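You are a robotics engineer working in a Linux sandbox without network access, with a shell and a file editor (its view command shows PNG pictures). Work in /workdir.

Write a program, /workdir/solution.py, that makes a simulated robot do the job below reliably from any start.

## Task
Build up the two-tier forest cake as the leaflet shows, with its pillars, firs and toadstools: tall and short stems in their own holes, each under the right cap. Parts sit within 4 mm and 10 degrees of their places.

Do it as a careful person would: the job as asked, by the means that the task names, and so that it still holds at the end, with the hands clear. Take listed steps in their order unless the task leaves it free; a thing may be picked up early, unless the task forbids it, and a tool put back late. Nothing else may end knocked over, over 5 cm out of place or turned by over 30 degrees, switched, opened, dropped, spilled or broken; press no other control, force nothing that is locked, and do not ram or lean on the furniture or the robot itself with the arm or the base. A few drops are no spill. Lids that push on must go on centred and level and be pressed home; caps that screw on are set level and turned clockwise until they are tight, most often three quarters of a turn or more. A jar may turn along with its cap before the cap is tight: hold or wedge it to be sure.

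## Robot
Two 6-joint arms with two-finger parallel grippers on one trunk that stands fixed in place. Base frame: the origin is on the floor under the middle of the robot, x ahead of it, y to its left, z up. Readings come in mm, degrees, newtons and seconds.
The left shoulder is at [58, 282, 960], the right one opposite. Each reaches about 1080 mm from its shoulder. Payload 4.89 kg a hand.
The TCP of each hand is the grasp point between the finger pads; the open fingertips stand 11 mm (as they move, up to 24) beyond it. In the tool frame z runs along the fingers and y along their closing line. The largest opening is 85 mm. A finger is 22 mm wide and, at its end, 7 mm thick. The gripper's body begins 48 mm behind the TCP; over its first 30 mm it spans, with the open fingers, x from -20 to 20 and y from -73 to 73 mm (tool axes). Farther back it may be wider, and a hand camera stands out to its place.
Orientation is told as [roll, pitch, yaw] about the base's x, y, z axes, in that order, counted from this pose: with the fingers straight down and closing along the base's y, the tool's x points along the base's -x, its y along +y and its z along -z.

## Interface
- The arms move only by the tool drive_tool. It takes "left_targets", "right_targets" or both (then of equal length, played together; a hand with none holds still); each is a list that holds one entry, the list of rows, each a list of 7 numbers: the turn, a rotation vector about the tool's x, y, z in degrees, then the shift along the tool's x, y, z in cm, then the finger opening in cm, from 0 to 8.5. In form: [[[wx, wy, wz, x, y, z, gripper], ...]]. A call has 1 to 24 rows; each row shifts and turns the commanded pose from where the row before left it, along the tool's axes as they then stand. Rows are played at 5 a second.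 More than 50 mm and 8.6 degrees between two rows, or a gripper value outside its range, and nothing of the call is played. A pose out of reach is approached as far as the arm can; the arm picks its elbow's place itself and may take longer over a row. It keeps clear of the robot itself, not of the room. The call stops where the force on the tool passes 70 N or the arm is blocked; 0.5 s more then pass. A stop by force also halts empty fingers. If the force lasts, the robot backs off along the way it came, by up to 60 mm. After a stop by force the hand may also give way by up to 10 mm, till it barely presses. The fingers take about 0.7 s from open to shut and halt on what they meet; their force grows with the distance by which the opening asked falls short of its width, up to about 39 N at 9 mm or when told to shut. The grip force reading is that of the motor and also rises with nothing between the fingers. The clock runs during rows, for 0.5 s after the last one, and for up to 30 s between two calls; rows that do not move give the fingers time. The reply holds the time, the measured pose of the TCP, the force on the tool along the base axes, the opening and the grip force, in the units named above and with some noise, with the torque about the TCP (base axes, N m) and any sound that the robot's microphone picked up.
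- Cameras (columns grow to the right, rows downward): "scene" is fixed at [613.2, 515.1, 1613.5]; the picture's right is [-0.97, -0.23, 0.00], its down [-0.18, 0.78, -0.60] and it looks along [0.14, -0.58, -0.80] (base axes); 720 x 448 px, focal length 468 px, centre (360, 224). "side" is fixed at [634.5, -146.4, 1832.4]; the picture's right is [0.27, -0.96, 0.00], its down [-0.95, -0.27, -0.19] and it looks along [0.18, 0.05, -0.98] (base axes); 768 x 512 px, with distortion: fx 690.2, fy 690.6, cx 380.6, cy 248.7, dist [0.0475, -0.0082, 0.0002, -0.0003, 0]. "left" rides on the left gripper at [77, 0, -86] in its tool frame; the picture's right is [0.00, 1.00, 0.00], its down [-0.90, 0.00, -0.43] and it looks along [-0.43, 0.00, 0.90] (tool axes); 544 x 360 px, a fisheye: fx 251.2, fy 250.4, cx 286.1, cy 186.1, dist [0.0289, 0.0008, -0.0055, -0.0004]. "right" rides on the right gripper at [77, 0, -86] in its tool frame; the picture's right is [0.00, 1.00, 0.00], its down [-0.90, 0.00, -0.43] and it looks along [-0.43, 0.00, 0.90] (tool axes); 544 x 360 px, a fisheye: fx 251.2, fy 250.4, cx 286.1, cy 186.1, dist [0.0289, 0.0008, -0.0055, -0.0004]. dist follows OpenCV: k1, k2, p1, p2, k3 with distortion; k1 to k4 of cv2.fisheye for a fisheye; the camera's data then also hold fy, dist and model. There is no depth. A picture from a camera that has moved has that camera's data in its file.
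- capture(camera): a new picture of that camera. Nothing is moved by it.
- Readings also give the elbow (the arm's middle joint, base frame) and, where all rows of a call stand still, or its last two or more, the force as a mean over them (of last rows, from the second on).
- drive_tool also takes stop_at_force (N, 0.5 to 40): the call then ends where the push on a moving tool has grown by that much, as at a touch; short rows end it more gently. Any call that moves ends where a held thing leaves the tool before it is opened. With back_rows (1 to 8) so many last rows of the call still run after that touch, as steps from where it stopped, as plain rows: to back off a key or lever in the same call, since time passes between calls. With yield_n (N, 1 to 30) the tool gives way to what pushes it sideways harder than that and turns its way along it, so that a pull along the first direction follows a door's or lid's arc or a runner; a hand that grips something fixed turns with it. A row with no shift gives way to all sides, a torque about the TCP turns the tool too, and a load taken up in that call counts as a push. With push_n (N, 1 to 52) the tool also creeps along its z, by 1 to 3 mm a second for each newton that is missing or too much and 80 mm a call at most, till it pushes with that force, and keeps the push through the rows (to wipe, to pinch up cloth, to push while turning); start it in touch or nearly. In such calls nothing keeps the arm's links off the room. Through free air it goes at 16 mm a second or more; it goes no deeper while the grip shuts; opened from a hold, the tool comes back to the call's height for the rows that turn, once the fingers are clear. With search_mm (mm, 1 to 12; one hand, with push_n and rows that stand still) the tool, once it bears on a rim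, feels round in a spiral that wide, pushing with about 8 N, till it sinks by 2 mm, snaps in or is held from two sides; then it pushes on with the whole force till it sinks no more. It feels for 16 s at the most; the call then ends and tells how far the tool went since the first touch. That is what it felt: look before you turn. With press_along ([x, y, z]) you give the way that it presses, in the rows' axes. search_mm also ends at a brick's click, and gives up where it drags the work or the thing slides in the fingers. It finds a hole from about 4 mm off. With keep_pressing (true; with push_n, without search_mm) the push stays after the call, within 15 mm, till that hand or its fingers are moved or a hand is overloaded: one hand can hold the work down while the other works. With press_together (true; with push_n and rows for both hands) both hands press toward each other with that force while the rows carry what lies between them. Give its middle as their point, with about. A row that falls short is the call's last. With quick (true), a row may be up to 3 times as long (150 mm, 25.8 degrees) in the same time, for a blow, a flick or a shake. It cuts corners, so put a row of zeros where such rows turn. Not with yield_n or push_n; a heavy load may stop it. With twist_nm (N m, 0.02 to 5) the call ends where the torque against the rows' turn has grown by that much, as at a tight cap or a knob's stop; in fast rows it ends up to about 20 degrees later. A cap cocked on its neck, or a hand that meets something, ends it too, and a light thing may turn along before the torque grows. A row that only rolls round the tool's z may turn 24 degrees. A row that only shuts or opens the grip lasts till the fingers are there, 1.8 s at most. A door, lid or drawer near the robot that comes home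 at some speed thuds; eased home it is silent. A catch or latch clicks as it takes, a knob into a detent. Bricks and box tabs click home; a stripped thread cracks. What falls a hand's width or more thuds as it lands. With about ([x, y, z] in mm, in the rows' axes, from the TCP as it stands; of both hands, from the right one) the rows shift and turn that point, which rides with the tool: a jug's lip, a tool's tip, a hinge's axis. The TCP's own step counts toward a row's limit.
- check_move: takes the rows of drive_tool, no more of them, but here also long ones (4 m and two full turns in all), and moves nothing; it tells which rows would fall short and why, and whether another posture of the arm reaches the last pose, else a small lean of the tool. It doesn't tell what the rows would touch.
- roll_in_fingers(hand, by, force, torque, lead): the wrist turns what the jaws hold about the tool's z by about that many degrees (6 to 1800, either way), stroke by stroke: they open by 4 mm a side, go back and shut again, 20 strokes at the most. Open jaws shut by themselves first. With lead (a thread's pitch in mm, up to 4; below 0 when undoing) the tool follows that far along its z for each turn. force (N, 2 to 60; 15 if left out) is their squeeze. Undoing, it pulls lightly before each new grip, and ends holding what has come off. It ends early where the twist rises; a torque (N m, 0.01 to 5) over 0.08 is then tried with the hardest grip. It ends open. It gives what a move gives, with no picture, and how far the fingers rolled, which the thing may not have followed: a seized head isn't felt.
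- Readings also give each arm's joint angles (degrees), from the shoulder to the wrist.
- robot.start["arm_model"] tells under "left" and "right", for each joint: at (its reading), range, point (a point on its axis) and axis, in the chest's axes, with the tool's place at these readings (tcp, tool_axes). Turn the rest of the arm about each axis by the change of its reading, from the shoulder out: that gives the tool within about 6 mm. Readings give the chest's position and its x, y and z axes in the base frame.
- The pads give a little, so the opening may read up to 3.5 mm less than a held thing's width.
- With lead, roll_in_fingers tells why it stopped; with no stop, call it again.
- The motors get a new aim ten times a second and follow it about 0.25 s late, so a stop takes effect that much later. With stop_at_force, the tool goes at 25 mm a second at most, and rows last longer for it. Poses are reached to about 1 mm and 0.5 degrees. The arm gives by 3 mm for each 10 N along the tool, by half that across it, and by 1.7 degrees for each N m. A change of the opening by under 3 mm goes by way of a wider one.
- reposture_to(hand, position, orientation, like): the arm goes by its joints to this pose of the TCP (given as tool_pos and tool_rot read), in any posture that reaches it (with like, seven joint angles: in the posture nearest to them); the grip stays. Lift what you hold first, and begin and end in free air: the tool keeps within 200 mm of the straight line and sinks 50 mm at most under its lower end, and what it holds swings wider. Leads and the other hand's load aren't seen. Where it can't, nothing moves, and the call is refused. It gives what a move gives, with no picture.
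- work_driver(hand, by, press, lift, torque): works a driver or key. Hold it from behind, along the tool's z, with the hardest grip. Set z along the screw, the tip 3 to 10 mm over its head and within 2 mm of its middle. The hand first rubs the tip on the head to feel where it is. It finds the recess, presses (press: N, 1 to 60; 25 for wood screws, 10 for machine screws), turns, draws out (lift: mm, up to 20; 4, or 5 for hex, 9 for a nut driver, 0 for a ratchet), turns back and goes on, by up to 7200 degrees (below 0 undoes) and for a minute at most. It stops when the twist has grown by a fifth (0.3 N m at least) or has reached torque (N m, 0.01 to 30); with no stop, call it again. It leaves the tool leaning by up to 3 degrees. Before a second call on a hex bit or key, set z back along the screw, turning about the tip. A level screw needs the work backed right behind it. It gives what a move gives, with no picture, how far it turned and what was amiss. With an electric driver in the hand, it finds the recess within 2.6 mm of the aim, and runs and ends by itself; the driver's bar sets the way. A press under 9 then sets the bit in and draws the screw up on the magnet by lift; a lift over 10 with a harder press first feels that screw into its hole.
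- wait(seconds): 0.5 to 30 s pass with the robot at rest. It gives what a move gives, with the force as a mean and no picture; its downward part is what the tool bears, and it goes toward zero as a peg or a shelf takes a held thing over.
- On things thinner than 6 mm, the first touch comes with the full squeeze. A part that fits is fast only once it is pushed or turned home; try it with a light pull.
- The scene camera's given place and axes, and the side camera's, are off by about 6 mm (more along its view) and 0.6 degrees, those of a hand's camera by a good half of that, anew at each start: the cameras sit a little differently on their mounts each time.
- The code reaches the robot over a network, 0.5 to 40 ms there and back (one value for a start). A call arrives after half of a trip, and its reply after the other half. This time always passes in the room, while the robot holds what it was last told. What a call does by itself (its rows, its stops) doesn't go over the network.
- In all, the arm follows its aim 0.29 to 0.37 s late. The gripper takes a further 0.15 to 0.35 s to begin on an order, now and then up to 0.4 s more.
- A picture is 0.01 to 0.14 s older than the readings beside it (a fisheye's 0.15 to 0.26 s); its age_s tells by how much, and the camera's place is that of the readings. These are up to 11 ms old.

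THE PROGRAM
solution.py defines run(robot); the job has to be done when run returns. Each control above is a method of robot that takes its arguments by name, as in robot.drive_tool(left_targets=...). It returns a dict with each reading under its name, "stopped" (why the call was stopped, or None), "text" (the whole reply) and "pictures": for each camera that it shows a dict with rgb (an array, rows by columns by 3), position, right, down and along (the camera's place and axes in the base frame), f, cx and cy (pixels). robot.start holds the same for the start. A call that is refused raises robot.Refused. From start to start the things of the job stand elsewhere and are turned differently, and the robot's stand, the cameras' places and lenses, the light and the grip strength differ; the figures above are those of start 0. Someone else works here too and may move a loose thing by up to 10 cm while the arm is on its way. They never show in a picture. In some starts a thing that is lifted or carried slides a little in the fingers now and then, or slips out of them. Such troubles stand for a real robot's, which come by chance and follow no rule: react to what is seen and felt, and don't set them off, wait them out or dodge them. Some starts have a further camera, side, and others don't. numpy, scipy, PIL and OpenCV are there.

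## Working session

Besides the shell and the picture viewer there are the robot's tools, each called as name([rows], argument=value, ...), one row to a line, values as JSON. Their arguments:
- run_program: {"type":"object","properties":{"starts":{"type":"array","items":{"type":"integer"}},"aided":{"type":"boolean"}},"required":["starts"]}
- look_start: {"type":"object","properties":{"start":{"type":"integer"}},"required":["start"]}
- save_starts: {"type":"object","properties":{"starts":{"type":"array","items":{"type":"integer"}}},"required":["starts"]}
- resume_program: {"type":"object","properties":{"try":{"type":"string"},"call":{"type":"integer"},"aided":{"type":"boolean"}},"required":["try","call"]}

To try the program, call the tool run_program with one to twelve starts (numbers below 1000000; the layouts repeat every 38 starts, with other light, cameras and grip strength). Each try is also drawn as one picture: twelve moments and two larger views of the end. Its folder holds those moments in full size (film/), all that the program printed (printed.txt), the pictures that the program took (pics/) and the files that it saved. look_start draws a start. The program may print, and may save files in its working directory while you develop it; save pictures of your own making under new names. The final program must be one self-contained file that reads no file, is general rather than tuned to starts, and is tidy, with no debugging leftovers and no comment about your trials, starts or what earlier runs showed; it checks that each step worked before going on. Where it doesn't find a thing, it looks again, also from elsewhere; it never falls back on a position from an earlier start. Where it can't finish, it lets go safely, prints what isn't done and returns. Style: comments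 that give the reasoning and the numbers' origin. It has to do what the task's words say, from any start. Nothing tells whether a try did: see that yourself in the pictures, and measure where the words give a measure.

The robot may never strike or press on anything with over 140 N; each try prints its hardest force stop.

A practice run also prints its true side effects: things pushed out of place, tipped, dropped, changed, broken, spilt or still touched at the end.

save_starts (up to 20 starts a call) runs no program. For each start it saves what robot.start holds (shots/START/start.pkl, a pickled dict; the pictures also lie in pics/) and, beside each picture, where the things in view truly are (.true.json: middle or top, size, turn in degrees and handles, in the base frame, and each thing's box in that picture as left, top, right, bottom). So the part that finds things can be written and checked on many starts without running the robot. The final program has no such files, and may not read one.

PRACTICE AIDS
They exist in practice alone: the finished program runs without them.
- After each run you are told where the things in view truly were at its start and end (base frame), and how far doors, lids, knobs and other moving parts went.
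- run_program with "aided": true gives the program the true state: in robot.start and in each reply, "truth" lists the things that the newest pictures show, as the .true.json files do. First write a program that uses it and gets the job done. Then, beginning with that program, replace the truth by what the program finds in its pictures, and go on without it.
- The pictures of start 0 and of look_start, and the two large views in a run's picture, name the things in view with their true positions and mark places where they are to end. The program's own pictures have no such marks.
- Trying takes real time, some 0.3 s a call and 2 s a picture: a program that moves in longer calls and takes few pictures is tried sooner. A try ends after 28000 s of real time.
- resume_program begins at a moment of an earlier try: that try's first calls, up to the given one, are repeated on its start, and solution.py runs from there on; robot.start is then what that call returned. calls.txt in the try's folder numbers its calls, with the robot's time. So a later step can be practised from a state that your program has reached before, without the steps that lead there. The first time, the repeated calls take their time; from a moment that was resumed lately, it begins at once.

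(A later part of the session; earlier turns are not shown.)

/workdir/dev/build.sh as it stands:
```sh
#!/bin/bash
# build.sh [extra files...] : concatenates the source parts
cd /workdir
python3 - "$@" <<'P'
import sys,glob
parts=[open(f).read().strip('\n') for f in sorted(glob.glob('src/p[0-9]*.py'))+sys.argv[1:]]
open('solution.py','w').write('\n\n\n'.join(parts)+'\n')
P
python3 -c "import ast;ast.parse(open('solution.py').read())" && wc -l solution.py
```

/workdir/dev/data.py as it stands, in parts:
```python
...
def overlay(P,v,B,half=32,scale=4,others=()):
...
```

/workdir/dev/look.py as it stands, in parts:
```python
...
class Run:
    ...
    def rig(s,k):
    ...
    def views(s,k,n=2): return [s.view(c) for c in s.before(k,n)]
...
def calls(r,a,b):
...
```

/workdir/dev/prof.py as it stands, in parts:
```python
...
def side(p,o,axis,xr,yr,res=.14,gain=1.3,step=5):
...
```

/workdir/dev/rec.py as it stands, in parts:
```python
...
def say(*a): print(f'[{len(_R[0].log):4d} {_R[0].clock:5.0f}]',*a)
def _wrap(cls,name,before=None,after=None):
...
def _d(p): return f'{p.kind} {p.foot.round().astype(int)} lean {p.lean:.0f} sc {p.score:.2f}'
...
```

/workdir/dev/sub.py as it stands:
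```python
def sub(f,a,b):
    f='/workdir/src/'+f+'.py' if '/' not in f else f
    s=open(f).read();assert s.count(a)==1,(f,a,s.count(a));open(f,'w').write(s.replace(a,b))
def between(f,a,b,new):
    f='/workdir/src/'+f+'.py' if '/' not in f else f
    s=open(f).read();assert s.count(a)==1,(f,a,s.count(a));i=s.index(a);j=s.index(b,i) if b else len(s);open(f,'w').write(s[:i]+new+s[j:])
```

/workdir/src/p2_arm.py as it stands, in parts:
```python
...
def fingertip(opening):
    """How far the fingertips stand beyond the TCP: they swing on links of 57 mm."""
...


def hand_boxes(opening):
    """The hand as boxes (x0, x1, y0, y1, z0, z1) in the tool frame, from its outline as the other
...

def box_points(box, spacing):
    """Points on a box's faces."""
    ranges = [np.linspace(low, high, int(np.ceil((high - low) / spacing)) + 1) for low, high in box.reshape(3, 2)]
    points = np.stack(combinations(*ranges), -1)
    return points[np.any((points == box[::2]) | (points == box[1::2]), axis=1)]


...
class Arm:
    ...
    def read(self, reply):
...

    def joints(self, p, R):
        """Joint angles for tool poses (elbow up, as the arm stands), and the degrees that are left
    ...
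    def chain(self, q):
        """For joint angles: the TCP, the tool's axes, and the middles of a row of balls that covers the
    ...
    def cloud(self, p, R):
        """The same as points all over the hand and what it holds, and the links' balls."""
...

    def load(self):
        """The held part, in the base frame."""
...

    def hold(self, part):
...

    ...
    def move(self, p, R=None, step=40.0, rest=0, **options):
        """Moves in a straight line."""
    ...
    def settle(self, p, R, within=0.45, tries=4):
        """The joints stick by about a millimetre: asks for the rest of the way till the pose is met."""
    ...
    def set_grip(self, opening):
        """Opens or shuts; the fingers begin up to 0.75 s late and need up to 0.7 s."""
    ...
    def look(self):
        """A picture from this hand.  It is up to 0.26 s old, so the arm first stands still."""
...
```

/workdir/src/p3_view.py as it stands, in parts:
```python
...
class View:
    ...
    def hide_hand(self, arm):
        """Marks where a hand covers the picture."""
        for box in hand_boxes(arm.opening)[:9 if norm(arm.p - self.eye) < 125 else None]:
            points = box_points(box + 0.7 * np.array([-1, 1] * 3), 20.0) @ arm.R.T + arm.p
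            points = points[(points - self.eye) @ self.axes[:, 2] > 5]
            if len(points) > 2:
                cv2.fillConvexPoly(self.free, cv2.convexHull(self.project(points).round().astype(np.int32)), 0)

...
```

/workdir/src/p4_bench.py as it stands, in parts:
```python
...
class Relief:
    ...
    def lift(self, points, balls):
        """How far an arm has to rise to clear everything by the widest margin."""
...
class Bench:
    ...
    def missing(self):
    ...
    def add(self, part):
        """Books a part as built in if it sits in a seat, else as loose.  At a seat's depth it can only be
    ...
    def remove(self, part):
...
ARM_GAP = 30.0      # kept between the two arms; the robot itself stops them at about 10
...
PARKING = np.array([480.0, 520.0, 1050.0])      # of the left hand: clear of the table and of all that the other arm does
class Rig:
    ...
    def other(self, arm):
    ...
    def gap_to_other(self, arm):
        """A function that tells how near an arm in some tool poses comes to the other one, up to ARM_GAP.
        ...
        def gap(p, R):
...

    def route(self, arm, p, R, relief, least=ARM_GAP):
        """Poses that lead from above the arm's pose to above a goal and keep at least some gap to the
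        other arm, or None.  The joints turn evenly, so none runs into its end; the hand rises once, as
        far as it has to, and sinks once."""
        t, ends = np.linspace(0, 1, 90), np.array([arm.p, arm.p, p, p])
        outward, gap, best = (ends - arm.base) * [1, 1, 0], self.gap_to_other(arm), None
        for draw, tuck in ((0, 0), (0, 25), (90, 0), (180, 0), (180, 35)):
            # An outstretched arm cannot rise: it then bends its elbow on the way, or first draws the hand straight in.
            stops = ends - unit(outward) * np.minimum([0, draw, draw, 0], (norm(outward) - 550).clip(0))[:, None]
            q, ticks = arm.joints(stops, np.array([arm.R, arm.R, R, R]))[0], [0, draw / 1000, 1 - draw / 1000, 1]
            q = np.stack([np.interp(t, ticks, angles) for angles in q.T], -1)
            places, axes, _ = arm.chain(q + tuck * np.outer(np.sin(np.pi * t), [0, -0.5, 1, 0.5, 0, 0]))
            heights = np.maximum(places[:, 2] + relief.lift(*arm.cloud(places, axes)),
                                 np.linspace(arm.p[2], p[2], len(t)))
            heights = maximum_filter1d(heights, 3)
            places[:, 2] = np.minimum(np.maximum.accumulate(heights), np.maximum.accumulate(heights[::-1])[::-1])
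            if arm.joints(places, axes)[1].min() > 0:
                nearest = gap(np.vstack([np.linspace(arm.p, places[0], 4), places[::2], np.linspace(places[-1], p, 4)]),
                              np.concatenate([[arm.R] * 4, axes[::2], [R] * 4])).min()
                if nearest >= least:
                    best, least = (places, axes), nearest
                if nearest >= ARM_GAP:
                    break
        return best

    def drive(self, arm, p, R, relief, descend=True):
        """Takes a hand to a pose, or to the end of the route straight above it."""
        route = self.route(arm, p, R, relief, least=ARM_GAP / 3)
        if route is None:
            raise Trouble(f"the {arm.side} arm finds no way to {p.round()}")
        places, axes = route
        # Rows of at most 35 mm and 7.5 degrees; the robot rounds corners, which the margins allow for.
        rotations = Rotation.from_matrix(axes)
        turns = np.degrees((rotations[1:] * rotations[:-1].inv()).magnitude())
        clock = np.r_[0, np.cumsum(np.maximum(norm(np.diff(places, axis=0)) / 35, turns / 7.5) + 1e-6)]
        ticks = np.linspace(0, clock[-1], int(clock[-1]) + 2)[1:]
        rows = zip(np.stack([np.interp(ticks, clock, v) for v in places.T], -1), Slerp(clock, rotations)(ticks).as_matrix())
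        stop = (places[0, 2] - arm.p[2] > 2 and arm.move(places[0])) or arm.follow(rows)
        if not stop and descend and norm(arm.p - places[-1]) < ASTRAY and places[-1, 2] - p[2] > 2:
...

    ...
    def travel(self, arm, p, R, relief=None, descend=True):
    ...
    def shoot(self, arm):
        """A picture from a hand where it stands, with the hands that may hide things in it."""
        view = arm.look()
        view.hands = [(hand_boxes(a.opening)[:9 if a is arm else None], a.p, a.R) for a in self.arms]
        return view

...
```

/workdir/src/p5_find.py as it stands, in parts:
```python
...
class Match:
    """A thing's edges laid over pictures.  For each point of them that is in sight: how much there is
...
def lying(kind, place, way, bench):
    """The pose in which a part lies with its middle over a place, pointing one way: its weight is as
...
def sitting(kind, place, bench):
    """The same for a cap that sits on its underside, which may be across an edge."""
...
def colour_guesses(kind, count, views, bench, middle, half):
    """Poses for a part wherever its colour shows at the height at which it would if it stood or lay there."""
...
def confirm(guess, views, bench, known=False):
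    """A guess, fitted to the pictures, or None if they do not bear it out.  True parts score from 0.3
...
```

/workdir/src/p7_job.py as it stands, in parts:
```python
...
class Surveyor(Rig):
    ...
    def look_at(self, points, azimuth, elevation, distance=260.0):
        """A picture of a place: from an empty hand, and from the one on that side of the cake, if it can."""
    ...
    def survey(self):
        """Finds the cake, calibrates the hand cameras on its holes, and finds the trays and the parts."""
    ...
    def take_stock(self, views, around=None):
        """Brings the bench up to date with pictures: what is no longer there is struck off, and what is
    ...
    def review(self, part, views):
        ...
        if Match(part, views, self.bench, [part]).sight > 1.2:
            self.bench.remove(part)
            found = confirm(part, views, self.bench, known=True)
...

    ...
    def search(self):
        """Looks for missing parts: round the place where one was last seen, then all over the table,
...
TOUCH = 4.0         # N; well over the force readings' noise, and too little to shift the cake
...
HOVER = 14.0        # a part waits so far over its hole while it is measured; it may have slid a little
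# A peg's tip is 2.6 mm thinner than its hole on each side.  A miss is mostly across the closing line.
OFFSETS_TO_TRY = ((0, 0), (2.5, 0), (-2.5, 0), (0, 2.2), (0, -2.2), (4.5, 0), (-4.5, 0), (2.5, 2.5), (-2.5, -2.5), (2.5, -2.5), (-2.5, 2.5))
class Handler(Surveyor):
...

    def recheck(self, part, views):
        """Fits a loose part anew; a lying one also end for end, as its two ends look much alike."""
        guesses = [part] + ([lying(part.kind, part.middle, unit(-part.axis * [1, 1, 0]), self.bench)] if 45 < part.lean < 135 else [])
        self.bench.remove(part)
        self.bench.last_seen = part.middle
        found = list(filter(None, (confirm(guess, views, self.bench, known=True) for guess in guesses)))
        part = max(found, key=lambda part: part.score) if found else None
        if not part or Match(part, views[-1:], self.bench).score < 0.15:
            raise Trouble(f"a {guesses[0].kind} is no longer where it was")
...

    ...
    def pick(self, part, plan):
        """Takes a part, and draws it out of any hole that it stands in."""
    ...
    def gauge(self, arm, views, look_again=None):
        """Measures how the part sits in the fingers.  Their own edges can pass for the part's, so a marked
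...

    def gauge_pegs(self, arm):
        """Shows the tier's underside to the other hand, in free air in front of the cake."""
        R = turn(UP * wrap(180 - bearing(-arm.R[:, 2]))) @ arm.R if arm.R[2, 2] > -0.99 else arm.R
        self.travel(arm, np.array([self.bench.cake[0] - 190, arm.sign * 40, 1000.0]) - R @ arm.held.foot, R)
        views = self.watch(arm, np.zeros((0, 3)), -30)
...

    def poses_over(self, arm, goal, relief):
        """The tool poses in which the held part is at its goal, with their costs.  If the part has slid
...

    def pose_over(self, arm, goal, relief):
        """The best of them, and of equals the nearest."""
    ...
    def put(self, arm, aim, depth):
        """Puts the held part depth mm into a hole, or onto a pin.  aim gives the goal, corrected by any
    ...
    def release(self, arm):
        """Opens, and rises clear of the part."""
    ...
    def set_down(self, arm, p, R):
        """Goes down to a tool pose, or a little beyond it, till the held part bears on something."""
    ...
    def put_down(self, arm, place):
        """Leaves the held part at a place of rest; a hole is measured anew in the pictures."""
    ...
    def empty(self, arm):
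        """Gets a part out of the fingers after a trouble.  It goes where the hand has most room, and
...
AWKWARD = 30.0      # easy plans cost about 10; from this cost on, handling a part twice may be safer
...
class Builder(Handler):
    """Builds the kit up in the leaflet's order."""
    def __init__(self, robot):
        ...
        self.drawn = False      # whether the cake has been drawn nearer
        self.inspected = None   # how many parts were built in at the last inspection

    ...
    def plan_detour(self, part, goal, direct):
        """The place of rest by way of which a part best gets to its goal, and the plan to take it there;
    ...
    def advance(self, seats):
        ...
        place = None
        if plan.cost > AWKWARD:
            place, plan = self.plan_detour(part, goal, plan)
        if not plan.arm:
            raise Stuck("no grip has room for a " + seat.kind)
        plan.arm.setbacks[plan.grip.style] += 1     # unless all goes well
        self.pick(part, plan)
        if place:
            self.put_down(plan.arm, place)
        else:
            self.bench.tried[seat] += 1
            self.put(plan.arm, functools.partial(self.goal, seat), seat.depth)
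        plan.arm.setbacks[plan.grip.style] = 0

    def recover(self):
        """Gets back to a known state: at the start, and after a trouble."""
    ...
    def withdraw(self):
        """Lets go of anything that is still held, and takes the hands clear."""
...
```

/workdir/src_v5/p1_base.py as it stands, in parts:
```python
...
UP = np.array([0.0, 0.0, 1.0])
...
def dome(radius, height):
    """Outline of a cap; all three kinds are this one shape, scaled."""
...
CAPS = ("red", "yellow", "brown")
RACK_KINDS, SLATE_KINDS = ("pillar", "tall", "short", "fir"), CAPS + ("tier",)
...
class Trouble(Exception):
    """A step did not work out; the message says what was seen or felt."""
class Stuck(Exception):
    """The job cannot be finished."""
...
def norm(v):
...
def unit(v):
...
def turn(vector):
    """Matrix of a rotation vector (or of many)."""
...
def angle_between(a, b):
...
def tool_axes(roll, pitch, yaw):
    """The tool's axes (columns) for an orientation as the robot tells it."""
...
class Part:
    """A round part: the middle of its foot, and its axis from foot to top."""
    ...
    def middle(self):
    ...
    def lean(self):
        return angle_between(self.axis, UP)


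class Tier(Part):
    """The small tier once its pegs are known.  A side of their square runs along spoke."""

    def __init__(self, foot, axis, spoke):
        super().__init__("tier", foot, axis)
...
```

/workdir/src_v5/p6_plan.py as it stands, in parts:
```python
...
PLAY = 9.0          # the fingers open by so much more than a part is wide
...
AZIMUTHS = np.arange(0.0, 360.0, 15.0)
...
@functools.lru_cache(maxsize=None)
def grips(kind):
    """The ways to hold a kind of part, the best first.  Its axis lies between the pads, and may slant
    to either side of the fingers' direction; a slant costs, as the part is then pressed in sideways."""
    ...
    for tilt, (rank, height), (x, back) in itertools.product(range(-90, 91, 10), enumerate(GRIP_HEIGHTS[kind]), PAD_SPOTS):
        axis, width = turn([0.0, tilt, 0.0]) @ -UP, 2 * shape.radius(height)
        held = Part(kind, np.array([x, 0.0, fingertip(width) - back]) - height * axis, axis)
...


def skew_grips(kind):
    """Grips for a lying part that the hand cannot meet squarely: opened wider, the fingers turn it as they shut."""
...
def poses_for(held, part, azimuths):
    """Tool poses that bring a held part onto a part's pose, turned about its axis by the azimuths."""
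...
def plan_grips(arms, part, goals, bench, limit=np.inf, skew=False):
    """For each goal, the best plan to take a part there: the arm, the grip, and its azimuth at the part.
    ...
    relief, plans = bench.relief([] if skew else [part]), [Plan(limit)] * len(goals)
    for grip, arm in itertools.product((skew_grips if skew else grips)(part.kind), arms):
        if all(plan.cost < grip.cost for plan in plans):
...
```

```bash
cd /workdir && cat > dev/t4.py <<'E'
exec(open('/workdir/dev/look.py').read())
np.set_printoptions(precision=0,suppress=True,linewidth=200)
r=Run('020_start209');n=len(r.log)
calls(r,n-22,n)
b=r.rig(n);a=b.arms[1];print(b.bench.cake,[ (x.held is not None) for x in b.arms])
relief=b.bench.relief();p,R=PARKING*[1,-1,1],tool_axes(0,0,0)
print('q',a.joints(a.p,a.R),'limits',a.limits.ravel(),'lift',relief.lift(*a.cloud(a.p,a.R)))
t,ends=np.linspace(0,1,90),np.array([a.p,a.p,p,p]);outward=(ends-a.base)*[1,1,0];gap=b.gap_to_other(a)
for draw,tuck in ((0,0),(0,25),(90,0),(180,0),(180,35)):
    stops = ends - unit(outward) * np.minimum([0, draw, draw, 0], (norm(outward) - 550).clip(0))[:, None]
    q, ticks = a.joints(stops, np.array([a.R, a.R, R, R]))[0], [0, draw / 1000, 1 - draw / 1000, 1]
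    q = np.stack([np.interp(t, ticks, angles) for angles in q.T], -1)
    places, axes, _ = a.chain(q + tuck * np.outer(np.sin(np.pi * t), [0, -0.5, 1, 0.5, 0, 0]))
    heights = np.maximum(places[:, 2] + relief.lift(*a.cloud(places, axes)),np.linspace(a.p[2], p[2], len(t)))
    heights = maximum_filter1d(heights, 3)
    places[:, 2] = np.minimum(np.maximum.accumulate(heights), np.maximum.accumulate(heights[::-1])[::-1])
    Q,s=a.joints(places,axes);print(draw,tuck,'slack',s.min(),s.argmin(),Q[s.argmin()],places[s.argmin()],'z',places[:12,2],'gap',gap(places[::2],axes[::2]).min())
E
python3 dev/t4.py | cut -c1-260
```

```text
757 r 2 g0 1137.3 [949.1, -118.2, 845.5] [0.2, -9.7, 14.8] [-0.5, -0.2, -1.1] 17.3
758 l 24 g36 1142.9 [1002.3, 42.2, 851.5] [-51.0, -3.3, 29.9] [-0.4, 0.1, -0.4] 36.2
759 l 2 g36 1144.0 [988.8, -18.1, 823.5] [-54.8, 0.8, 28.9] [-1.1, -0.3, 0.4] 36.2
760 l 1 g36 1144.8 [984.7, -16.2, 818.9] [-55.4, 0.9, 28.3] [0.4, 0.4, 0.6] 36.2
761 l 1 g36 1145.7 [984.7, -16.1, 818.6] [-55.4, 0.9, 28.3] [0.1, -0.8, 0.0] 36.2
762 capture left
763 r 1 g0 1146.5 [949.2, -118.3, 845.7] [0.1, -9.2, 14.8] [0.2, 0.0, -0.2] 17.3
764 capture right
765 r 1 g0 1148.5 [947.5, -118.8, 845.5] [0.2, -6.6, 14.8] [0.3, 0.1, 0.1] 17.3
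766 r 1 g0 1149.4 [948.7, -118.5, 834.2] [0.7, -6.5, 14.7] [-0.1, 0.3, 0.1] 17.3
767 r 1 g0 1150.2 [947.6, -118.4, 834.2] [0.2, -6.1, 14.8] [1.4, 0.1, -0.9] 17.3
768 r 1 g0 1151.1 [947.5, -118.6, 835.2] [0.7, -6.5, 14.7] [0.9, -0.3, 0.0] 17.3
769 r 1 g0 1151.9 [948.5, -118.3, 835.3] [0.7, -6.5, 14.7] [0.1, 0.0, -0.1] 17.3
770 r 2 g0 stop_at_force=4.0 1153.5 [947.6, -118.9, 819.4] [0.2, -6.6, 14.8] [0.2, 1.6, 1.0] 17.3 stopped in row 2 (right hand): the force on the tool changed by as much as was asked; the commanded pose now lies on the row's lin
771 r 4 g25 1155.4 [947.6, -118.9, 819.4] [0.2, -6.6, 14.8] [0.2, -0.7, 0.1] 25.7
772 r 3 g25 1156.6 [948.2, -118.5, 858.8] [0.2, -6.6, 14.8] [0.3, 0.0, 0.7] 25.7
773 l 1 g36 1157.5 [984.7, -16.1, 818.7] [-55.4, 0.9, 28.3] [0.1, -0.2, -0.3] 36.2
774 capture left
775 r 1 g25 1158.4 [948.2, -118.6, 858.9] [0.2, -6.6, 14.8] [0.0, -0.2, -1.0] 25.7
776 capture right
777 l 1 g36 1159.5 [984.7, -16.1, 820.9] [-55.4, 0.9, 28.3] [-0.3, -0.2, -0.4] 36.2
778 l 24 g36 1165.0 [545.7, 514.9, 1035.8] [-1.5, -4.4, 3.4] [-0.6, -0.8, -0.3] 36.2
779 l 2 g36 1166.0 [481.0, 519.5, 1052.0] [-0.1, -0.2, 0.0] [0.0, -0.3, 0.2] 36.2
[ 826. -121.    4.] [False, False]
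q (array([10., 74., 14., 95., 89., -4.]), np.float64(1.9507640785465412)) limits [-170.  170.  -95.  112.    2.  164.  -66.  273. -170.  170. -175.  175.] lift 13.868274239658831
0 0 slack -4.304080086668378 4 [ 8. 73.  8. 87. 89. -6.] [ 948. -149.  921.] z [876. 876. 886. 899. 921. 924. 927. 927. 927. 927. 927. 927.] gap 30.0
0 25 slack -5.477582093818356 3 [ 9. 73.  7. 86. 89. -5.] [ 945. -142.  927.] z [876. 883. 896. 927. 930. 930. 930. 930. 930. 930. 930. 930.] gap 30.0
90 0 slack -12.0 1 [10. 76.  0. 83. 89. -5.] [ 943. -121.  927.] z [886. 927. 931. 931. 931. 931. 931. 931. 931. 931. 931. 931.] gap 30.0
180 0 slack -12.0 1 [10. 77.  0. 83. 89. -5.] [ 945. -121.  917.] z [886. 917. 929. 931. 931. 931. 931. 931. 931. 931. 931. 931.] gap 30.0
180 35 slack -12.0 1 [10. 76.  0. 83. 89. -5.] [ 943. -122.  927.] z [886. 927. 931. 931. 931. 931. 931. 931. 931. 931. 931. 931.] gap 30.0
```

```bash
cd /workdir && cat > dev/e.py <<'E'
exec(open('/workdir/dev/sub.py').read())
sub('p3_view','''        """Marks where a hand covers the picture."""
        for box in hand_boxes(arm.opening)[:9 if norm(arm.p - self.eye) < 125 else None]:''','''        """Marks where the camera's own hand covers the picture."""
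        for box in hand_boxes(arm.opening)[:IN_SIGHT]:''')
sub('p2_arm','''

def box_points(''','''

IN_SIGHT = 9        # so many of those boxes lie ahead of the hand's own camera


def box_points(''')
sub('p4_bench','[:9 if a is arm else None]','[:IN_SIGHT if a is arm else None]')
between('p4_bench','        for draw, tuck in ((0, 0), (0, 25)','            q = np.stack([np.interp(t, ticks','''        for draw, tuck, lean in ((0, 0, 0), (0, 25, 0), (90, 0, 0), (180, 0, 0), (180, 35, 0), (0, 0, 15), (0, 0, 30), (0, 25, 45)):
            # An outstretched arm cannot rise: it then bends its elbow on the way, first draws the hand
            # straight in, or leans the fingers outward, which brings the wrist nearer.
            stops = ends - unit(outward) * np.minimum([0, draw, draw, 0], (norm(outward) - 550).clip(0))[:, None]
            leaned = turn(np.cross(unit(outward), UP) * np.array([0, lean, lean, 0])[:, None]) @ [arm.R, arm.R, R, R]
            share = draw / 1000 + lean / 150
            q, ticks = arm.joints(stops, leaned)[0], [0, share, 1 - share, 1]
''')
E
python3 dev/e.py && dev/build.sh dev/rec.py && cat > dev/t4.py <<'E'
exec(open('/workdir/dev/look.py').read())
np.set_printoptions(precision=1,suppress=True,linewidth=200)
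r=Run('020_start209');n=len(r.log)
b=r.rig(n);a=b.arms[1];relief=b.bench.relief();ro=b.route(a,PARKING*[1,-1,1],tool_axes(0,0,0),relief)
print(ro and (ro[0][:24:3],a.joints(*ro)[1].min()))
r=Run('020_start220')
for k in (497,691):
    vs=r.views(k,3);B=r.rig(vs[0].k).bench;B1=r.rig(r.caps[r.caps.index(vs[-1].k)+1] if k<690 else vs[-1].k).bench
    print([(p.foot,round(p.lean),round(p.score,2)) for p in B.loose if p.kind=='brown'],[(p.foot,round(p.lean),round(p.score,2)) for p in B1.loose if p.kind=='brown'])
    B.loose=[p for p in B.loose if not(p.kind=='brown' and p.foot[0]<750)]
    for g in (Part('brown',[726.3,-338.8,748]),Part('brown',[726.3,-338.8,768.3],-UP)):
        c=confirm(g,vs,B);print(k,c and (c.foot,c.lean,c.score,c.sight),[(round(Match(c or g,[v],B).sight,1),round(float(Match(c or g,[v],B).score),2),round(90-angle_between(v.eye-g.middle,UP))) for v in vs])
E
python3 dev/t4.py | cut -c1-260
```

```text
2140 solution.py
None
[(array([ 722.3, -338.5,  767.9]), 179, np.float64(0.81))] [(array([ 722.3, -338.5,  767.9]), 179, np.float64(0.81)), (array([ 794.3, -466.7,  748. ]), 0, np.float64(0.81))]
497 (array([ 725.8, -338.4,  747.9]), np.float64(0.2074612793657752), np.float64(0.6317681897301701), 1.0) [(0.0, 0.0, 57), (0.0, 0.0, 58), (1.0, 0.63, 38)]
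497 None [(0.0, 0.0, 57), (0.0, 0.0, 58), (1.0, 0.25, 38)]
[] []
691 (array([ 726.3, -338.9,  748. ]), np.float64(0.1778783137736889), np.float64(0.8373573870282562), 3.0) [(1.0, 0.78, 59), (1.0, 0.83, 59), (1.0, 0.8, 59)]
691 None [(1.0, 0.42, 59), (1.0, 0.48, 59), (1.0, 0.5, 59)]
```

```bash
cd /workdir && cat > dev/t4.py <<'E'
exec(open('/workdir/dev/look.py').read())
np.set_printoptions(precision=1,suppress=True,linewidth=200)
r=Run('020_start220')
last=None
for k in r.caps:
    st=r.log[k-1][2].get('state')
    if st and k>400:
        s=[(t[1].round().tolist(),round(angle_between(t[2],UP)),round(float(t[4]),2)) for t in st['loose'] if t[0]=='brown']
        if s!=last: print(k,s)
        last=s
for k in (477,691):
    vs=r.views(k,3);B=r.rig(vs[0].k).bench
    B.loose=[p for p in B.loose if not(p.kind=='brown' and p.foot[0]<750)]
    for g in colour_guesses('brown',7,vs,B,np.array([726.,-338,760]),(200,200)):
        if norm(g.middle-[726,-338,758])<25:
            c=confirm(g,vs,B);print(k,g.foot,round(g.lean),c and (c.foot,round(c.lean),round(c.score,2),c.sight),[round(90-angle_between(v.eye-g.middle,UP)) for v in vs])
r=Run('020_start209');n=len(r.log)
b=r.rig(n);a=b.arms[1];relief=b.bench.relief();p,R=PARKING*[1,-1,1],tool_axes(0,0,0)
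t,ends=np.linspace(0,1,90),np.array([a.p,a.p,p,p]);outward=(ends-a.base)*[1,1,0];gap=b.gap_to_other(a);arm=a
for draw,tuck,lean in ((0,0,15),(0,0,30),(0,25,45)):
    stops = ends - unit(outward) * np.minimum([0, draw, draw, 0], (norm(outward) - 550).clip(0))[:, None]
    leaned = turn(np.cross(unit(outward), UP) * np.array([0, lean, lean, 0])[:, None]) @ [arm.R, arm.R, R, R]
    share = draw / 1000 + lean / 150
    q, ticks = arm.joints(stops, leaned)[0], [0, share, 1 - share, 1]
    q = np.stack([np.interp(t, ticks, angles) for angles in q.T], -1)
    places, axes, _ = a.chain(q + tuck * np.outer(np.sin(np.pi * t), [0, -0.5, 1, 0.5, 0, 0]))
    heights = np.maximum(places[:, 2] + relief.lift(*a.cloud(places, axes)),np.linspace(a.p[2], p[2], len(t)))
    heights = maximum_filter1d(heights, 3)
    places[:, 2] = np.minimum(np.maximum.accumulate(heights), np.maximum.accumulate(heights[::-1])[::-1])
    Q,s=a.joints(places,axes);print(draw,tuck,'slack',s[:6],s.min(),s.argmin(),Q[s.argmin()],places[s.argmin()],'z',places[:12,2],'gap',gap(places[::2],axes[::2]).min())
E
python3 dev/t4.py | cut -c1-300
```

```text
404 [([794.0, -467.0, 748.0], 0, 0.8), ([726.0, -339.0, 748.0], 1, 0.75)]
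430 [([726.0, -339.0, 748.0], 1, 0.75)]
442 [([726.0, -339.0, 748.0], 1, 0.75), ([794.0, -466.0, 748.0], 0, 0.81)]
449 [([794.0, -466.0, 748.0], 0, 0.81)]
461 [([794.0, -466.0, 748.0], 0, 0.81), ([722.0, -338.0, 768.0], 179, 0.81)]
468 [([722.0, -338.0, 768.0], 179, 0.81)]
480 [([722.0, -338.0, 768.0], 179, 0.81), ([794.0, -466.0, 748.0], 0, 0.8)]
488 [([722.0, -338.0, 768.0], 179, 0.81)]
500 [([722.0, -338.0, 768.0], 179, 0.81), ([794.0, -467.0, 748.0], 0, 0.81)]
519 [([722.0, -338.0, 768.0], 179, 0.81)]
558 []
601 [([726.0, -339.0, 748.0], 1, 0.67)]
644 []
656 [([726.0, -339.0, 748.0], 0, 0.83)]
663 []
675 [([726.0, -338.0, 748.0], 0, 0.83)]
682 []
695 [([722.0, -339.0, 768.0], 179, 0.8)]
477 [ 723.5 -335.5  748. ] 0 (array([ 725.4, -337.5,  747.8]), 0, np.float64(0.6), 1.0) [56, 57, 37]
477 [ 723.5 -335.5  768.3] 180 None [56, 57, 37]
691 [ 726. -338.  748.] 0 (array([ 726.3, -338.9,  748. ]), 0, np.float64(0.84), 3.0) [59, 59, 59]
691 [ 726.  -338.   768.3] 180 None [59, 59, 59]
0 0 slack [-1.   3.3  7.5 11.4 15.4 19.2] -1.0289413216572427 0 [10.4 74.7 11.  92.2 89.3 -4.4] [ 948.2 -118.6  872.8] z [872.8 872.8 872.8 872.8 872.8 872.8 878.3 882.  891.  891.  895.8 913.9] gap 30.0
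0 0 slack [-1.   2.   4.9  7.8 10.7 13.6] -1.0289413216572427 0 [10.4 74.7 11.  92.2 89.3 -4.4] [ 948.2 -118.6  872.8] z [872.8 872.8 872.8 872.8 872.8 872.8 873.9 876.1 878.2 880.4 882.5 884.7] gap 30.0
0 25 slack [-1.   2.2  5.3  8.4 11.6 14.7] -21.35892035595874 63 [-44.  -46.9 158.3 151.   69.2 -36.2] [ 411.1 -453.5  996.3] z [872.8 872.8 872.8 872.8 872.8 872.8 873.9 876.1 878.2 880.4 882.5 884.7] gap 30.0
```

```bash
cd /workdir && cat > dev/t4.py <<'E'
exec(open('/workdir/dev/look.py').read())
np.set_printoptions(precision=1,suppress=True,linewidth=200)
r=Run('020_start220')
vs=r.views(691,3);b=r.rig(vs[0].k);B=b.bench;P=[p for p in r.rig(675).bench.loose if p.kind=='brown'][0]
place=np.append(P.middle[:2],763.)
_c=confirm
def confirm(g,v,b,known=False):
    c=_c(g,v,b,known)
    if g.kind=='brown' and norm(g.middle-P.middle)<30: print(g.foot,round(g.lean),c and (c.foot,round(c.lean),round(c.score,2),c.sight))
    return c
b.take_stock(vs,place)
Q=[p for p in r.rig(695).bench.loose if p.kind=='brown'][0];B.loose=[p for p in B.loose if p.kind!='brown']
print([(Match(Q,[v],B).score,Match(Q,[v],B).sight) for v in vs])
cv2.imwrite('v/a.png',np.vstack([np.hstack([overlay(X,v,B,35,4) for v in vs]) for X in (P,Q)])[...,::-1])
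E
python3 dev/t4.py | cut -c1-300
```

```text
[ 725.9 -338.5  748. ] 0 (array([ 726.3, -338.9,  748. ]), 0, np.float64(0.84), 3.0)
[ 725.9 -338.5  768.3] 180 None
[(np.float64(0.32233626387102693), 1.0), (np.float64(0.7998933077286886), 1.0), (np.float64(0.3555972445768854), 1.0)]
```

View /workdir/v/a.png

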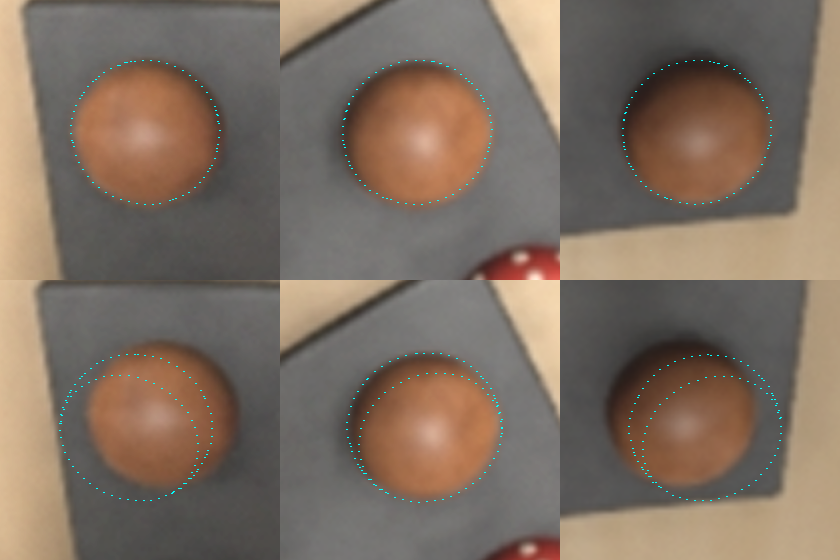

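```bash
cd /workdir && cat > dev/e.py <<'E'
exec(open('/workdir/dev/sub.py').read())
sub('p4_bench','''    def route(self, arm, p, R, relief, least=ARM_GAP):
        """Poses that lead from above the arm's pose to above a goal and keep at least some gap to the
        other arm, or None.  The joints turn evenly, so none runs into its end; the hand rises once, as
        far as it has to, and sinks once."""''','''    def route(self, arm, p, R, relief, least=ARM_GAP, slack=0.0):
        """Poses that lead from above the arm's pose to above a goal and keep at least some gap to the
        other arm and some slack in the joints, or None.  The joints turn evenly, so none runs into its
        end; the hand rises once, as far as it has to, and sinks once."""''')
sub('p4_bench','if arm.joints(places, axes)[1].min() > 0:','if arm.joints(places, axes)[1].min() > slack:')
sub('p4_bench',', (0, 0, 15), (0, 0, 30), (0, 25, 45)):',', (0, 0, 15), (0, 0, 30)):')
sub('p4_bench','''        route = self.route(arm, p, R, relief, least=ARM_GAP / 3)
''','''        # If need be, the elbow gives the last degrees that planning does not count on.
        route = self.route(arm, p, R, relief, ARM_GAP / 3) or self.route(arm, p, R, relief, ARM_GAP / 3, -7.0)
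''')
sub('p1_base','''        return angle_between(self.axis, UP)
''','''        return angle_between(self.axis, UP)

    @property
    def upturned(self):
        """Whether it is a cap that lies on its dome."""
        return self.kind in CAPS and self.axis[2] < 0
''')
sub('p6_plan','''def grips(kind):
    """The ways to hold a kind of part, the best first.  Its axis''','''def grips(kind, upturned=False):
    """The ways to hold a kind of part, the best first.  Its axis''')
sub('p6_plan','turn([0.0, tilt, 0.0]) @ -UP, 2','turn([0.0, tilt, 0.0]) @ (UP if upturned else -UP), 2')
sub('p6_plan','(skew_grips if skew else grips)(part.kind), arms','skew_grips(part.kind) if skew else grips(part.kind, part.upturned), arms')
between('p7_job','    def recheck(self, part, views):','        self.bench.remove(part)','''    def recheck(self, part, views):
        """Fits a loose part anew; unless it stands, also end for end, as its two ends look much alike."""
        guesses = [part]
        if part.upturned:
            guesses.append(sitting(part.kind, part.middle, self.bench))
        elif part.lean > 45 and part.kind in RACK_KINDS:
            guesses.append(lying(part.kind, part.middle, unit(-part.axis * [1, 1, 0]), self.bench))
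''')
sub('p7_job','''    def poses_over(self, arm, goal, relief):''','''    def hand_over(self, giver):
        """Rights an upturned cap: the other hand takes it from the side of its dome, with its fingers
        crosswise to the giver's.  Returns that hand."""
        taker, kind = self.other(giver), giver.held.kind
        width = 2 * giver.held.outline[:, 1].max()
        held, offered = Part(kind, fingertip(width) * UP, -UP), Part(kind, self.free_air(0.0), [0.0, -giver.sign, 0.0])
        (p, R), (meeting, axes) = poses_for(giver.held, offered, AZIMUTHS), poses_for(held, offered, AZIMUTHS + 90)
        k = np.argmax(np.minimum(giver.joints(p, R)[1], taker.joints(meeting, axes)[1]))
        self.travel(giver, p[k], R[k])
        taker.set_grip(width + PLAY)
        self.travel(taker, meeting[k] - STANDOFF * axes[k, :, 2], axes[k])
        self.gauge(giver, [self.shoot(taker), self.shoot(giver)])
        p, R = poses_for(held, giver.load(), AZIMUTHS[k] + 90)
        taker.settle(p - 30 * R[:, 2], R)
        if not taker.move(p, R, stop_at_force=TOUCH):
            taker.set_grip(0.0)
        done = abs(taker.opening - width) < 4.5
        if done:
            taker.hold(giver.load())
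            taker.origin = sitting(kind, giver.origin.middle, self.bench)
            taker.taken = poses_for(taker.held, taker.origin, np.array(0.0))
        self.visitor = giver if done else taker
        self.visitor.held = None
        self.visitor.set_grip(width + PLAY)
        self.visitor.move(self.visitor.p - STANDOFF * self.visitor.R[:, 2])
        if not done:
            raise Trouble(f"the other hand did not get hold of the {kind}")
        return taker

    def poses_over(self, arm, goal, relief):''')
sub('p7_job','''    def gauge_pegs(self, arm):
        """Shows the tier's underside to the other hand, in free air in front of the cake."""''','''    def free_air(self, aside):
        """A place in front of the cake and above it, which both hands reach from any side."""
        return np.array([self.bench.cake[0] - 190, aside, 1000.0])

    def gauge_pegs(self, arm):
        """Shows the tier's underside to the other hand."""''')
sub('p7_job','np.array([self.bench.cake[0] - 190, arm.sign * 40, 1000.0]) - R','self.free_air(arm.sign * 40) - R')
sub('p7_job','''# A peg's tip is 2.6 mm''','''STANDOFF = 70.0     # from so far a hand comes to take a part from the other, and so far it backs off
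# A peg's tip is 2.6 mm''')
sub('p7_job','''        if plan.cost > AWKWARD:
            place, plan = self.plan_detour(part, goal, plan)
        if not plan.arm:
            raise Stuck("no grip has room for a " + seat.kind)
        plan.arm.setbacks[plan.grip.style] += 1     # unless all goes well
        self.pick(part, plan)
        if place:
            self.put_down(plan.arm, place)
        else:
            self.bench.tried[seat] += 1
            self.put(plan.arm, functools.partial(self.goal, seat), seat.depth)
''','''        if part.upturned:
            plan = plan_grips(self.arms, part, [part], self.bench)[0]
        elif plan.cost > AWKWARD:
            place, plan = self.plan_detour(part, goal, plan)
        if not plan.arm:
            self.dead_ends += 1     # unless the part lies otherwise than it seemed: it is looked for anew
            self.bench.remove(part)
            self.bench.last_seen = part.middle
            raise (Stuck if self.dead_ends > 2 else Trouble)("no grip has room for a " + seat.kind)
        plan.arm.setbacks[plan.grip.style] += 1     # unless all goes well
        self.pick(part, plan)
        arm = self.hand_over(plan.arm) if part.upturned else plan.arm
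        if place:
            self.put_down(arm, place)
        else:
            self.bench.tried[seat] += 1
            self.put(arm, functools.partial(self.goal, seat), seat.depth)
''')
sub('p7_job','''        self.inspected = None   # how many''','''        self.dead_ends = 0      # how often no grip was found
        self.inspected = None   # how many''')
E
python3 dev/e.py && cat > dev/x_flip.py <<'E'

# ---- experiment: lay three caps on their domes, then let the program right them -------------------
def _invert(s,giver):
    taker,kind=s.other(giver),giver.held.kind;width=2*giver.held.outline[:,1].max()
    held,offered=Part(kind,(fingertip(width)-15)*UP,UP),Part(kind,s.free_air(0.),[0.,giver.sign,0.])
    (p,R),(m,ax)=poses_for(giver.held,offered,AZIMUTHS),poses_for(held,offered,AZIMUTHS+90)
    k=np.argmax(np.minimum(giver.joints(p,R)[1],taker.joints(m,ax)[1]))
    s.travel(giver,p[k],R[k]);taker.set_grip(width+PLAY);s.travel(taker,m[k]-STANDOFF*ax[k,:,2],ax[k])
    s.gauge(giver,[s.shoot(taker),s.shoot(giver)]);p,R=poses_for(held,giver.load(),AZIMUTHS[k]+90)
    taker.settle(p-30*R[:,2],R);say('meet',taker.move(p,R,stop_at_force=TOUCH));taker.set_grip(0.);say('width',taker.opening,taker.force)
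    taker.hold(giver.load());giver.held=None;giver.set_grip(width+PLAY);giver.move(giver.p-STANDOFF*giver.R[:,2]);s.visitor=giver
    return taker
_wrap(Builder,'hand_over',lambda s,g:say('HAND_OVER'),lambda s,r,c,g:say('  taken',r.opening,r.held.foot,r.held.axis,r.force))
def _run(robot):
    b=Builder(robot);b.survey();B=b.bench
    if B.missing(): b.search()
    for kind,drop in (('red',1),('yellow',1),('brown',25)):
        part=[p for p in B.loose if p.kind==kind and p.lean<5][0];plan=plan_grips(b.arms,part,[part],B)[0]
        b.pick(part,plan);arm=_invert(b,plan.arm)
        goal=Part(kind,part.foot+(part.length+drop)*UP,-UP);b.set_down(arm,*b.pose_over(arm,goal,B.relief()));b.release(arm)
        say('left upturned',kind,goal.foot)
        views=[b.look_at(part.middle[None],az,60,230.) for az in (60,180,300)];b.take_stock(views,part.middle)
        say('found',[_d(p) for p in B.loose if norm(p.middle-part.middle)<45])
        if B.missing(): B.add(goal)
    for part in [p for p in B.loose if p.upturned]:
        try:
            b.pick(part,plan_grips(b.arms,part,[part],B)[0]);arm=b.hand_over([a for a in b.arms if a.held][0]);b.empty(arm)
        except Trouble as t: say('Trouble',t);b.recover()
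    b.withdraw()
E
dev/build.sh dev/rec.py dev/x_flip.py && cat > dev/t4.py <<'E'
exec(open('/workdir/dev/look.py').read())
np.set_printoptions(precision=1,suppress=True,linewidth=200)
r=Run('020_start209');n=len(r.log)
b=r.rig(n);a=b.arms[1];relief=b.bench.relief();ro=b.route(a,PARKING*[1,-1,1],tool_axes(0,0,0),relief,10,-7)
print(ro and (ro[0][:24:6],a.joints(*ro)[1].min()))
for x in (780,870):
  for giver in b.arms:
    taker=b.other(giver);b.bench.cake[0]=x
    for tilt in (0,30,-30,60,-60):
        g=[g for g in grips('red',True) if g.style[1]==tilt][0]
        held,offered=Part('red',fingertip(41)*UP,-UP),Part('red',b.free_air(0.),[0.,-giver.sign,0.])
        (p,R),(m,ax)=poses_for(g.held,offered,AZIMUTHS),poses_for(held,offered,AZIMUTHS+90)
        s=np.minimum(giver.joints(p,R)[1],taker.joints(m,ax)[1]);k=s.argmax();print(giver.side[0],tilt,round(s[k]),AZIMUTHS[k],R[k,:,2],end=' | ')
    print()
E
python3 dev/t4.py
```

```text
2221 solution.py
(array([[ 948.2, -118.6,  875.5],
       [ 947.1, -164.8,  927.3],
       [ 939.7, -210.5,  927.3],
       [ 926.1, -255. ,  927.3]]), np.float64(-4.304080086668378))
l 0 35 45.0 [ 0. -1.  0.] | l 30 35 0.0 [ 0.  -0.9 -0.5] | l -30 35 45.0 [-0.4 -0.9  0.4] | l 60 35 300.0 [-0.7 -0.5 -0.4] | l -60 35 135.0 [-0.6 -0.5 -0.6] | 
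r 0 35 45.0 [0. 1. 0.] | r 30 35 0.0 [ 0.   0.9 -0.5] | r -30 35 150.0 [ 0.2  0.9 -0.4] | r 60 35 30.0 [-0.4  0.5 -0.7] | r -60 35 210.0 [-0.4  0.5 -0.7] | 
l 0 46 150.0 [ 0. -1.  0.] | l 30 46 0.0 [ 0.  -0.9 -0.5] | l -30 46 150.0 [-0.2 -0.9 -0.4] | l 60 46 345.0 [-0.2 -0.5 -0.8] | l -60 46 165.0 [-0.2 -0.5 -0.8] | 
r 0 46 150.0 [0. 1. 0.] | r 30 46 0.0 [ 0.   0.9 -0.5] | r -30 46 150.0 [ 0.2  0.9 -0.4] | r 60 46 15.0 [-0.2  0.5 -0.8] | r -60 46 195.0 [-0.2  0.5 -0.8] | 
```

```bash
cd /workdir && ls && wc -l src/*.py && cat dev/build.sh && cat dev/x_flip.py
```

```text
dev
pics
runs
shots
solution.py
src
src_v1
src_v2
src_v3
src_v4
src_v5
start0
v
   319 src/p1_base.py
   196 src/p2_arm.py
   224 src/p3_view.py
   299 src/p4_bench.py
   342 src/p5_find.py
   104 src/p6_plan.py
   647 src/p7_job.py
  2131 total
#!/bin/bash
# build.sh [extra files...] : concatenates the source parts
cd /workdir
python3 - "$@" <<'P'
import sys,glob
parts=[open(f).read().strip('\n') for f in sorted(glob.glob('src/p[0-9]*.py'))+sys.argv[1:]]
open('solution.py','w').write('\n\n\n'.join(parts)+'\n')
P
python3 -c "import ast;ast.parse(open('solution.py').read())" && wc -l solution.py

# ---- experiment: lay three caps on their domes, then let the program right them -------------------
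def _invert(s,giver):
    taker,kind=s.other(giver),giver.held.kind;width=2*giver.held.outline[:,1].max()
    held,offered=Part(kind,(fingertip(width)-15)*UP,UP),Part(kind,s.free_air(0.),[0.,giver.sign,0.])
    (p,R),(m,ax)=poses_for(giver.held,offered,AZIMUTHS),poses_for(held,offered,AZIMUTHS+90)
    k=np.argmax(np.minimum(giver.joints(p,R)[1],taker.joints(m,ax)[1]))
    s.travel(giver,p[k],R[k]);taker.set_grip(width+PLAY);s.travel(taker,m[k]-STANDOFF*ax[k,:,2],ax[k])
    s.gauge(giver,[s.shoot(taker),s.shoot(giver)]);p,R=poses_for(held,giver.load(),AZIMUTHS[k]+90)
    taker.settle(p-30*R[:,2],R);say('meet',taker.move(p,R,stop_at_force=TOUCH));taker.set_grip(0.);say('width',taker.opening,taker.force)
    taker.hold(giver.load());giver.held=None;giver.set_grip(width+PLAY);giver.move(giver.p-STANDOFF*giver.R[:,2]);s.visitor=giver
    return taker
_wrap(Builder,'hand_over',lambda s,g:say('HAND_OVER'),lambda s,r,c,g:say('  taken',r.opening,r.held.foot,r.held.axis,r.force))
def _run(robot):
    b=Builder(robot);b.survey();B=b.bench
    if B.missing(): b.search()
    for kind,drop in (('red',1),('yellow',1),('brown',25)):
        part=[p for p in B.loose if p.kind==kind and p.lean<5][0];plan=plan_grips(b.arms,part,[part],B)[0]
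        b.pick(part,plan);arm=_invert(b,plan.arm)
        goal=Part(kind,part.foot+(part.length+drop)*UP,-UP);b.set_down(arm,*b.pose_over(arm,goal,B.relief()));b.release(arm)
        say('left upturned',kind,goal.foot)
        views=[b.look_at(part.middle[None],az,60,230.) for az in (60,180,300)];b.take_stock(views,part.middle)
        say('found',[_d(p) for p in B.loose if norm(p.middle-part.middle)<45])
        if B.missing(): B.add(goal)
    for part in [p for p in B.loose if p.upturned]:
        try:
            b.pick(part,plan_grips(b.arms,part,[part],B)[0]);arm=b.hand_over([a for a in b.arms if a.held][0]);b.empty(arm)
        except Trouble as t: say('Trouble',t);b.recover()
    b.withdraw()
```

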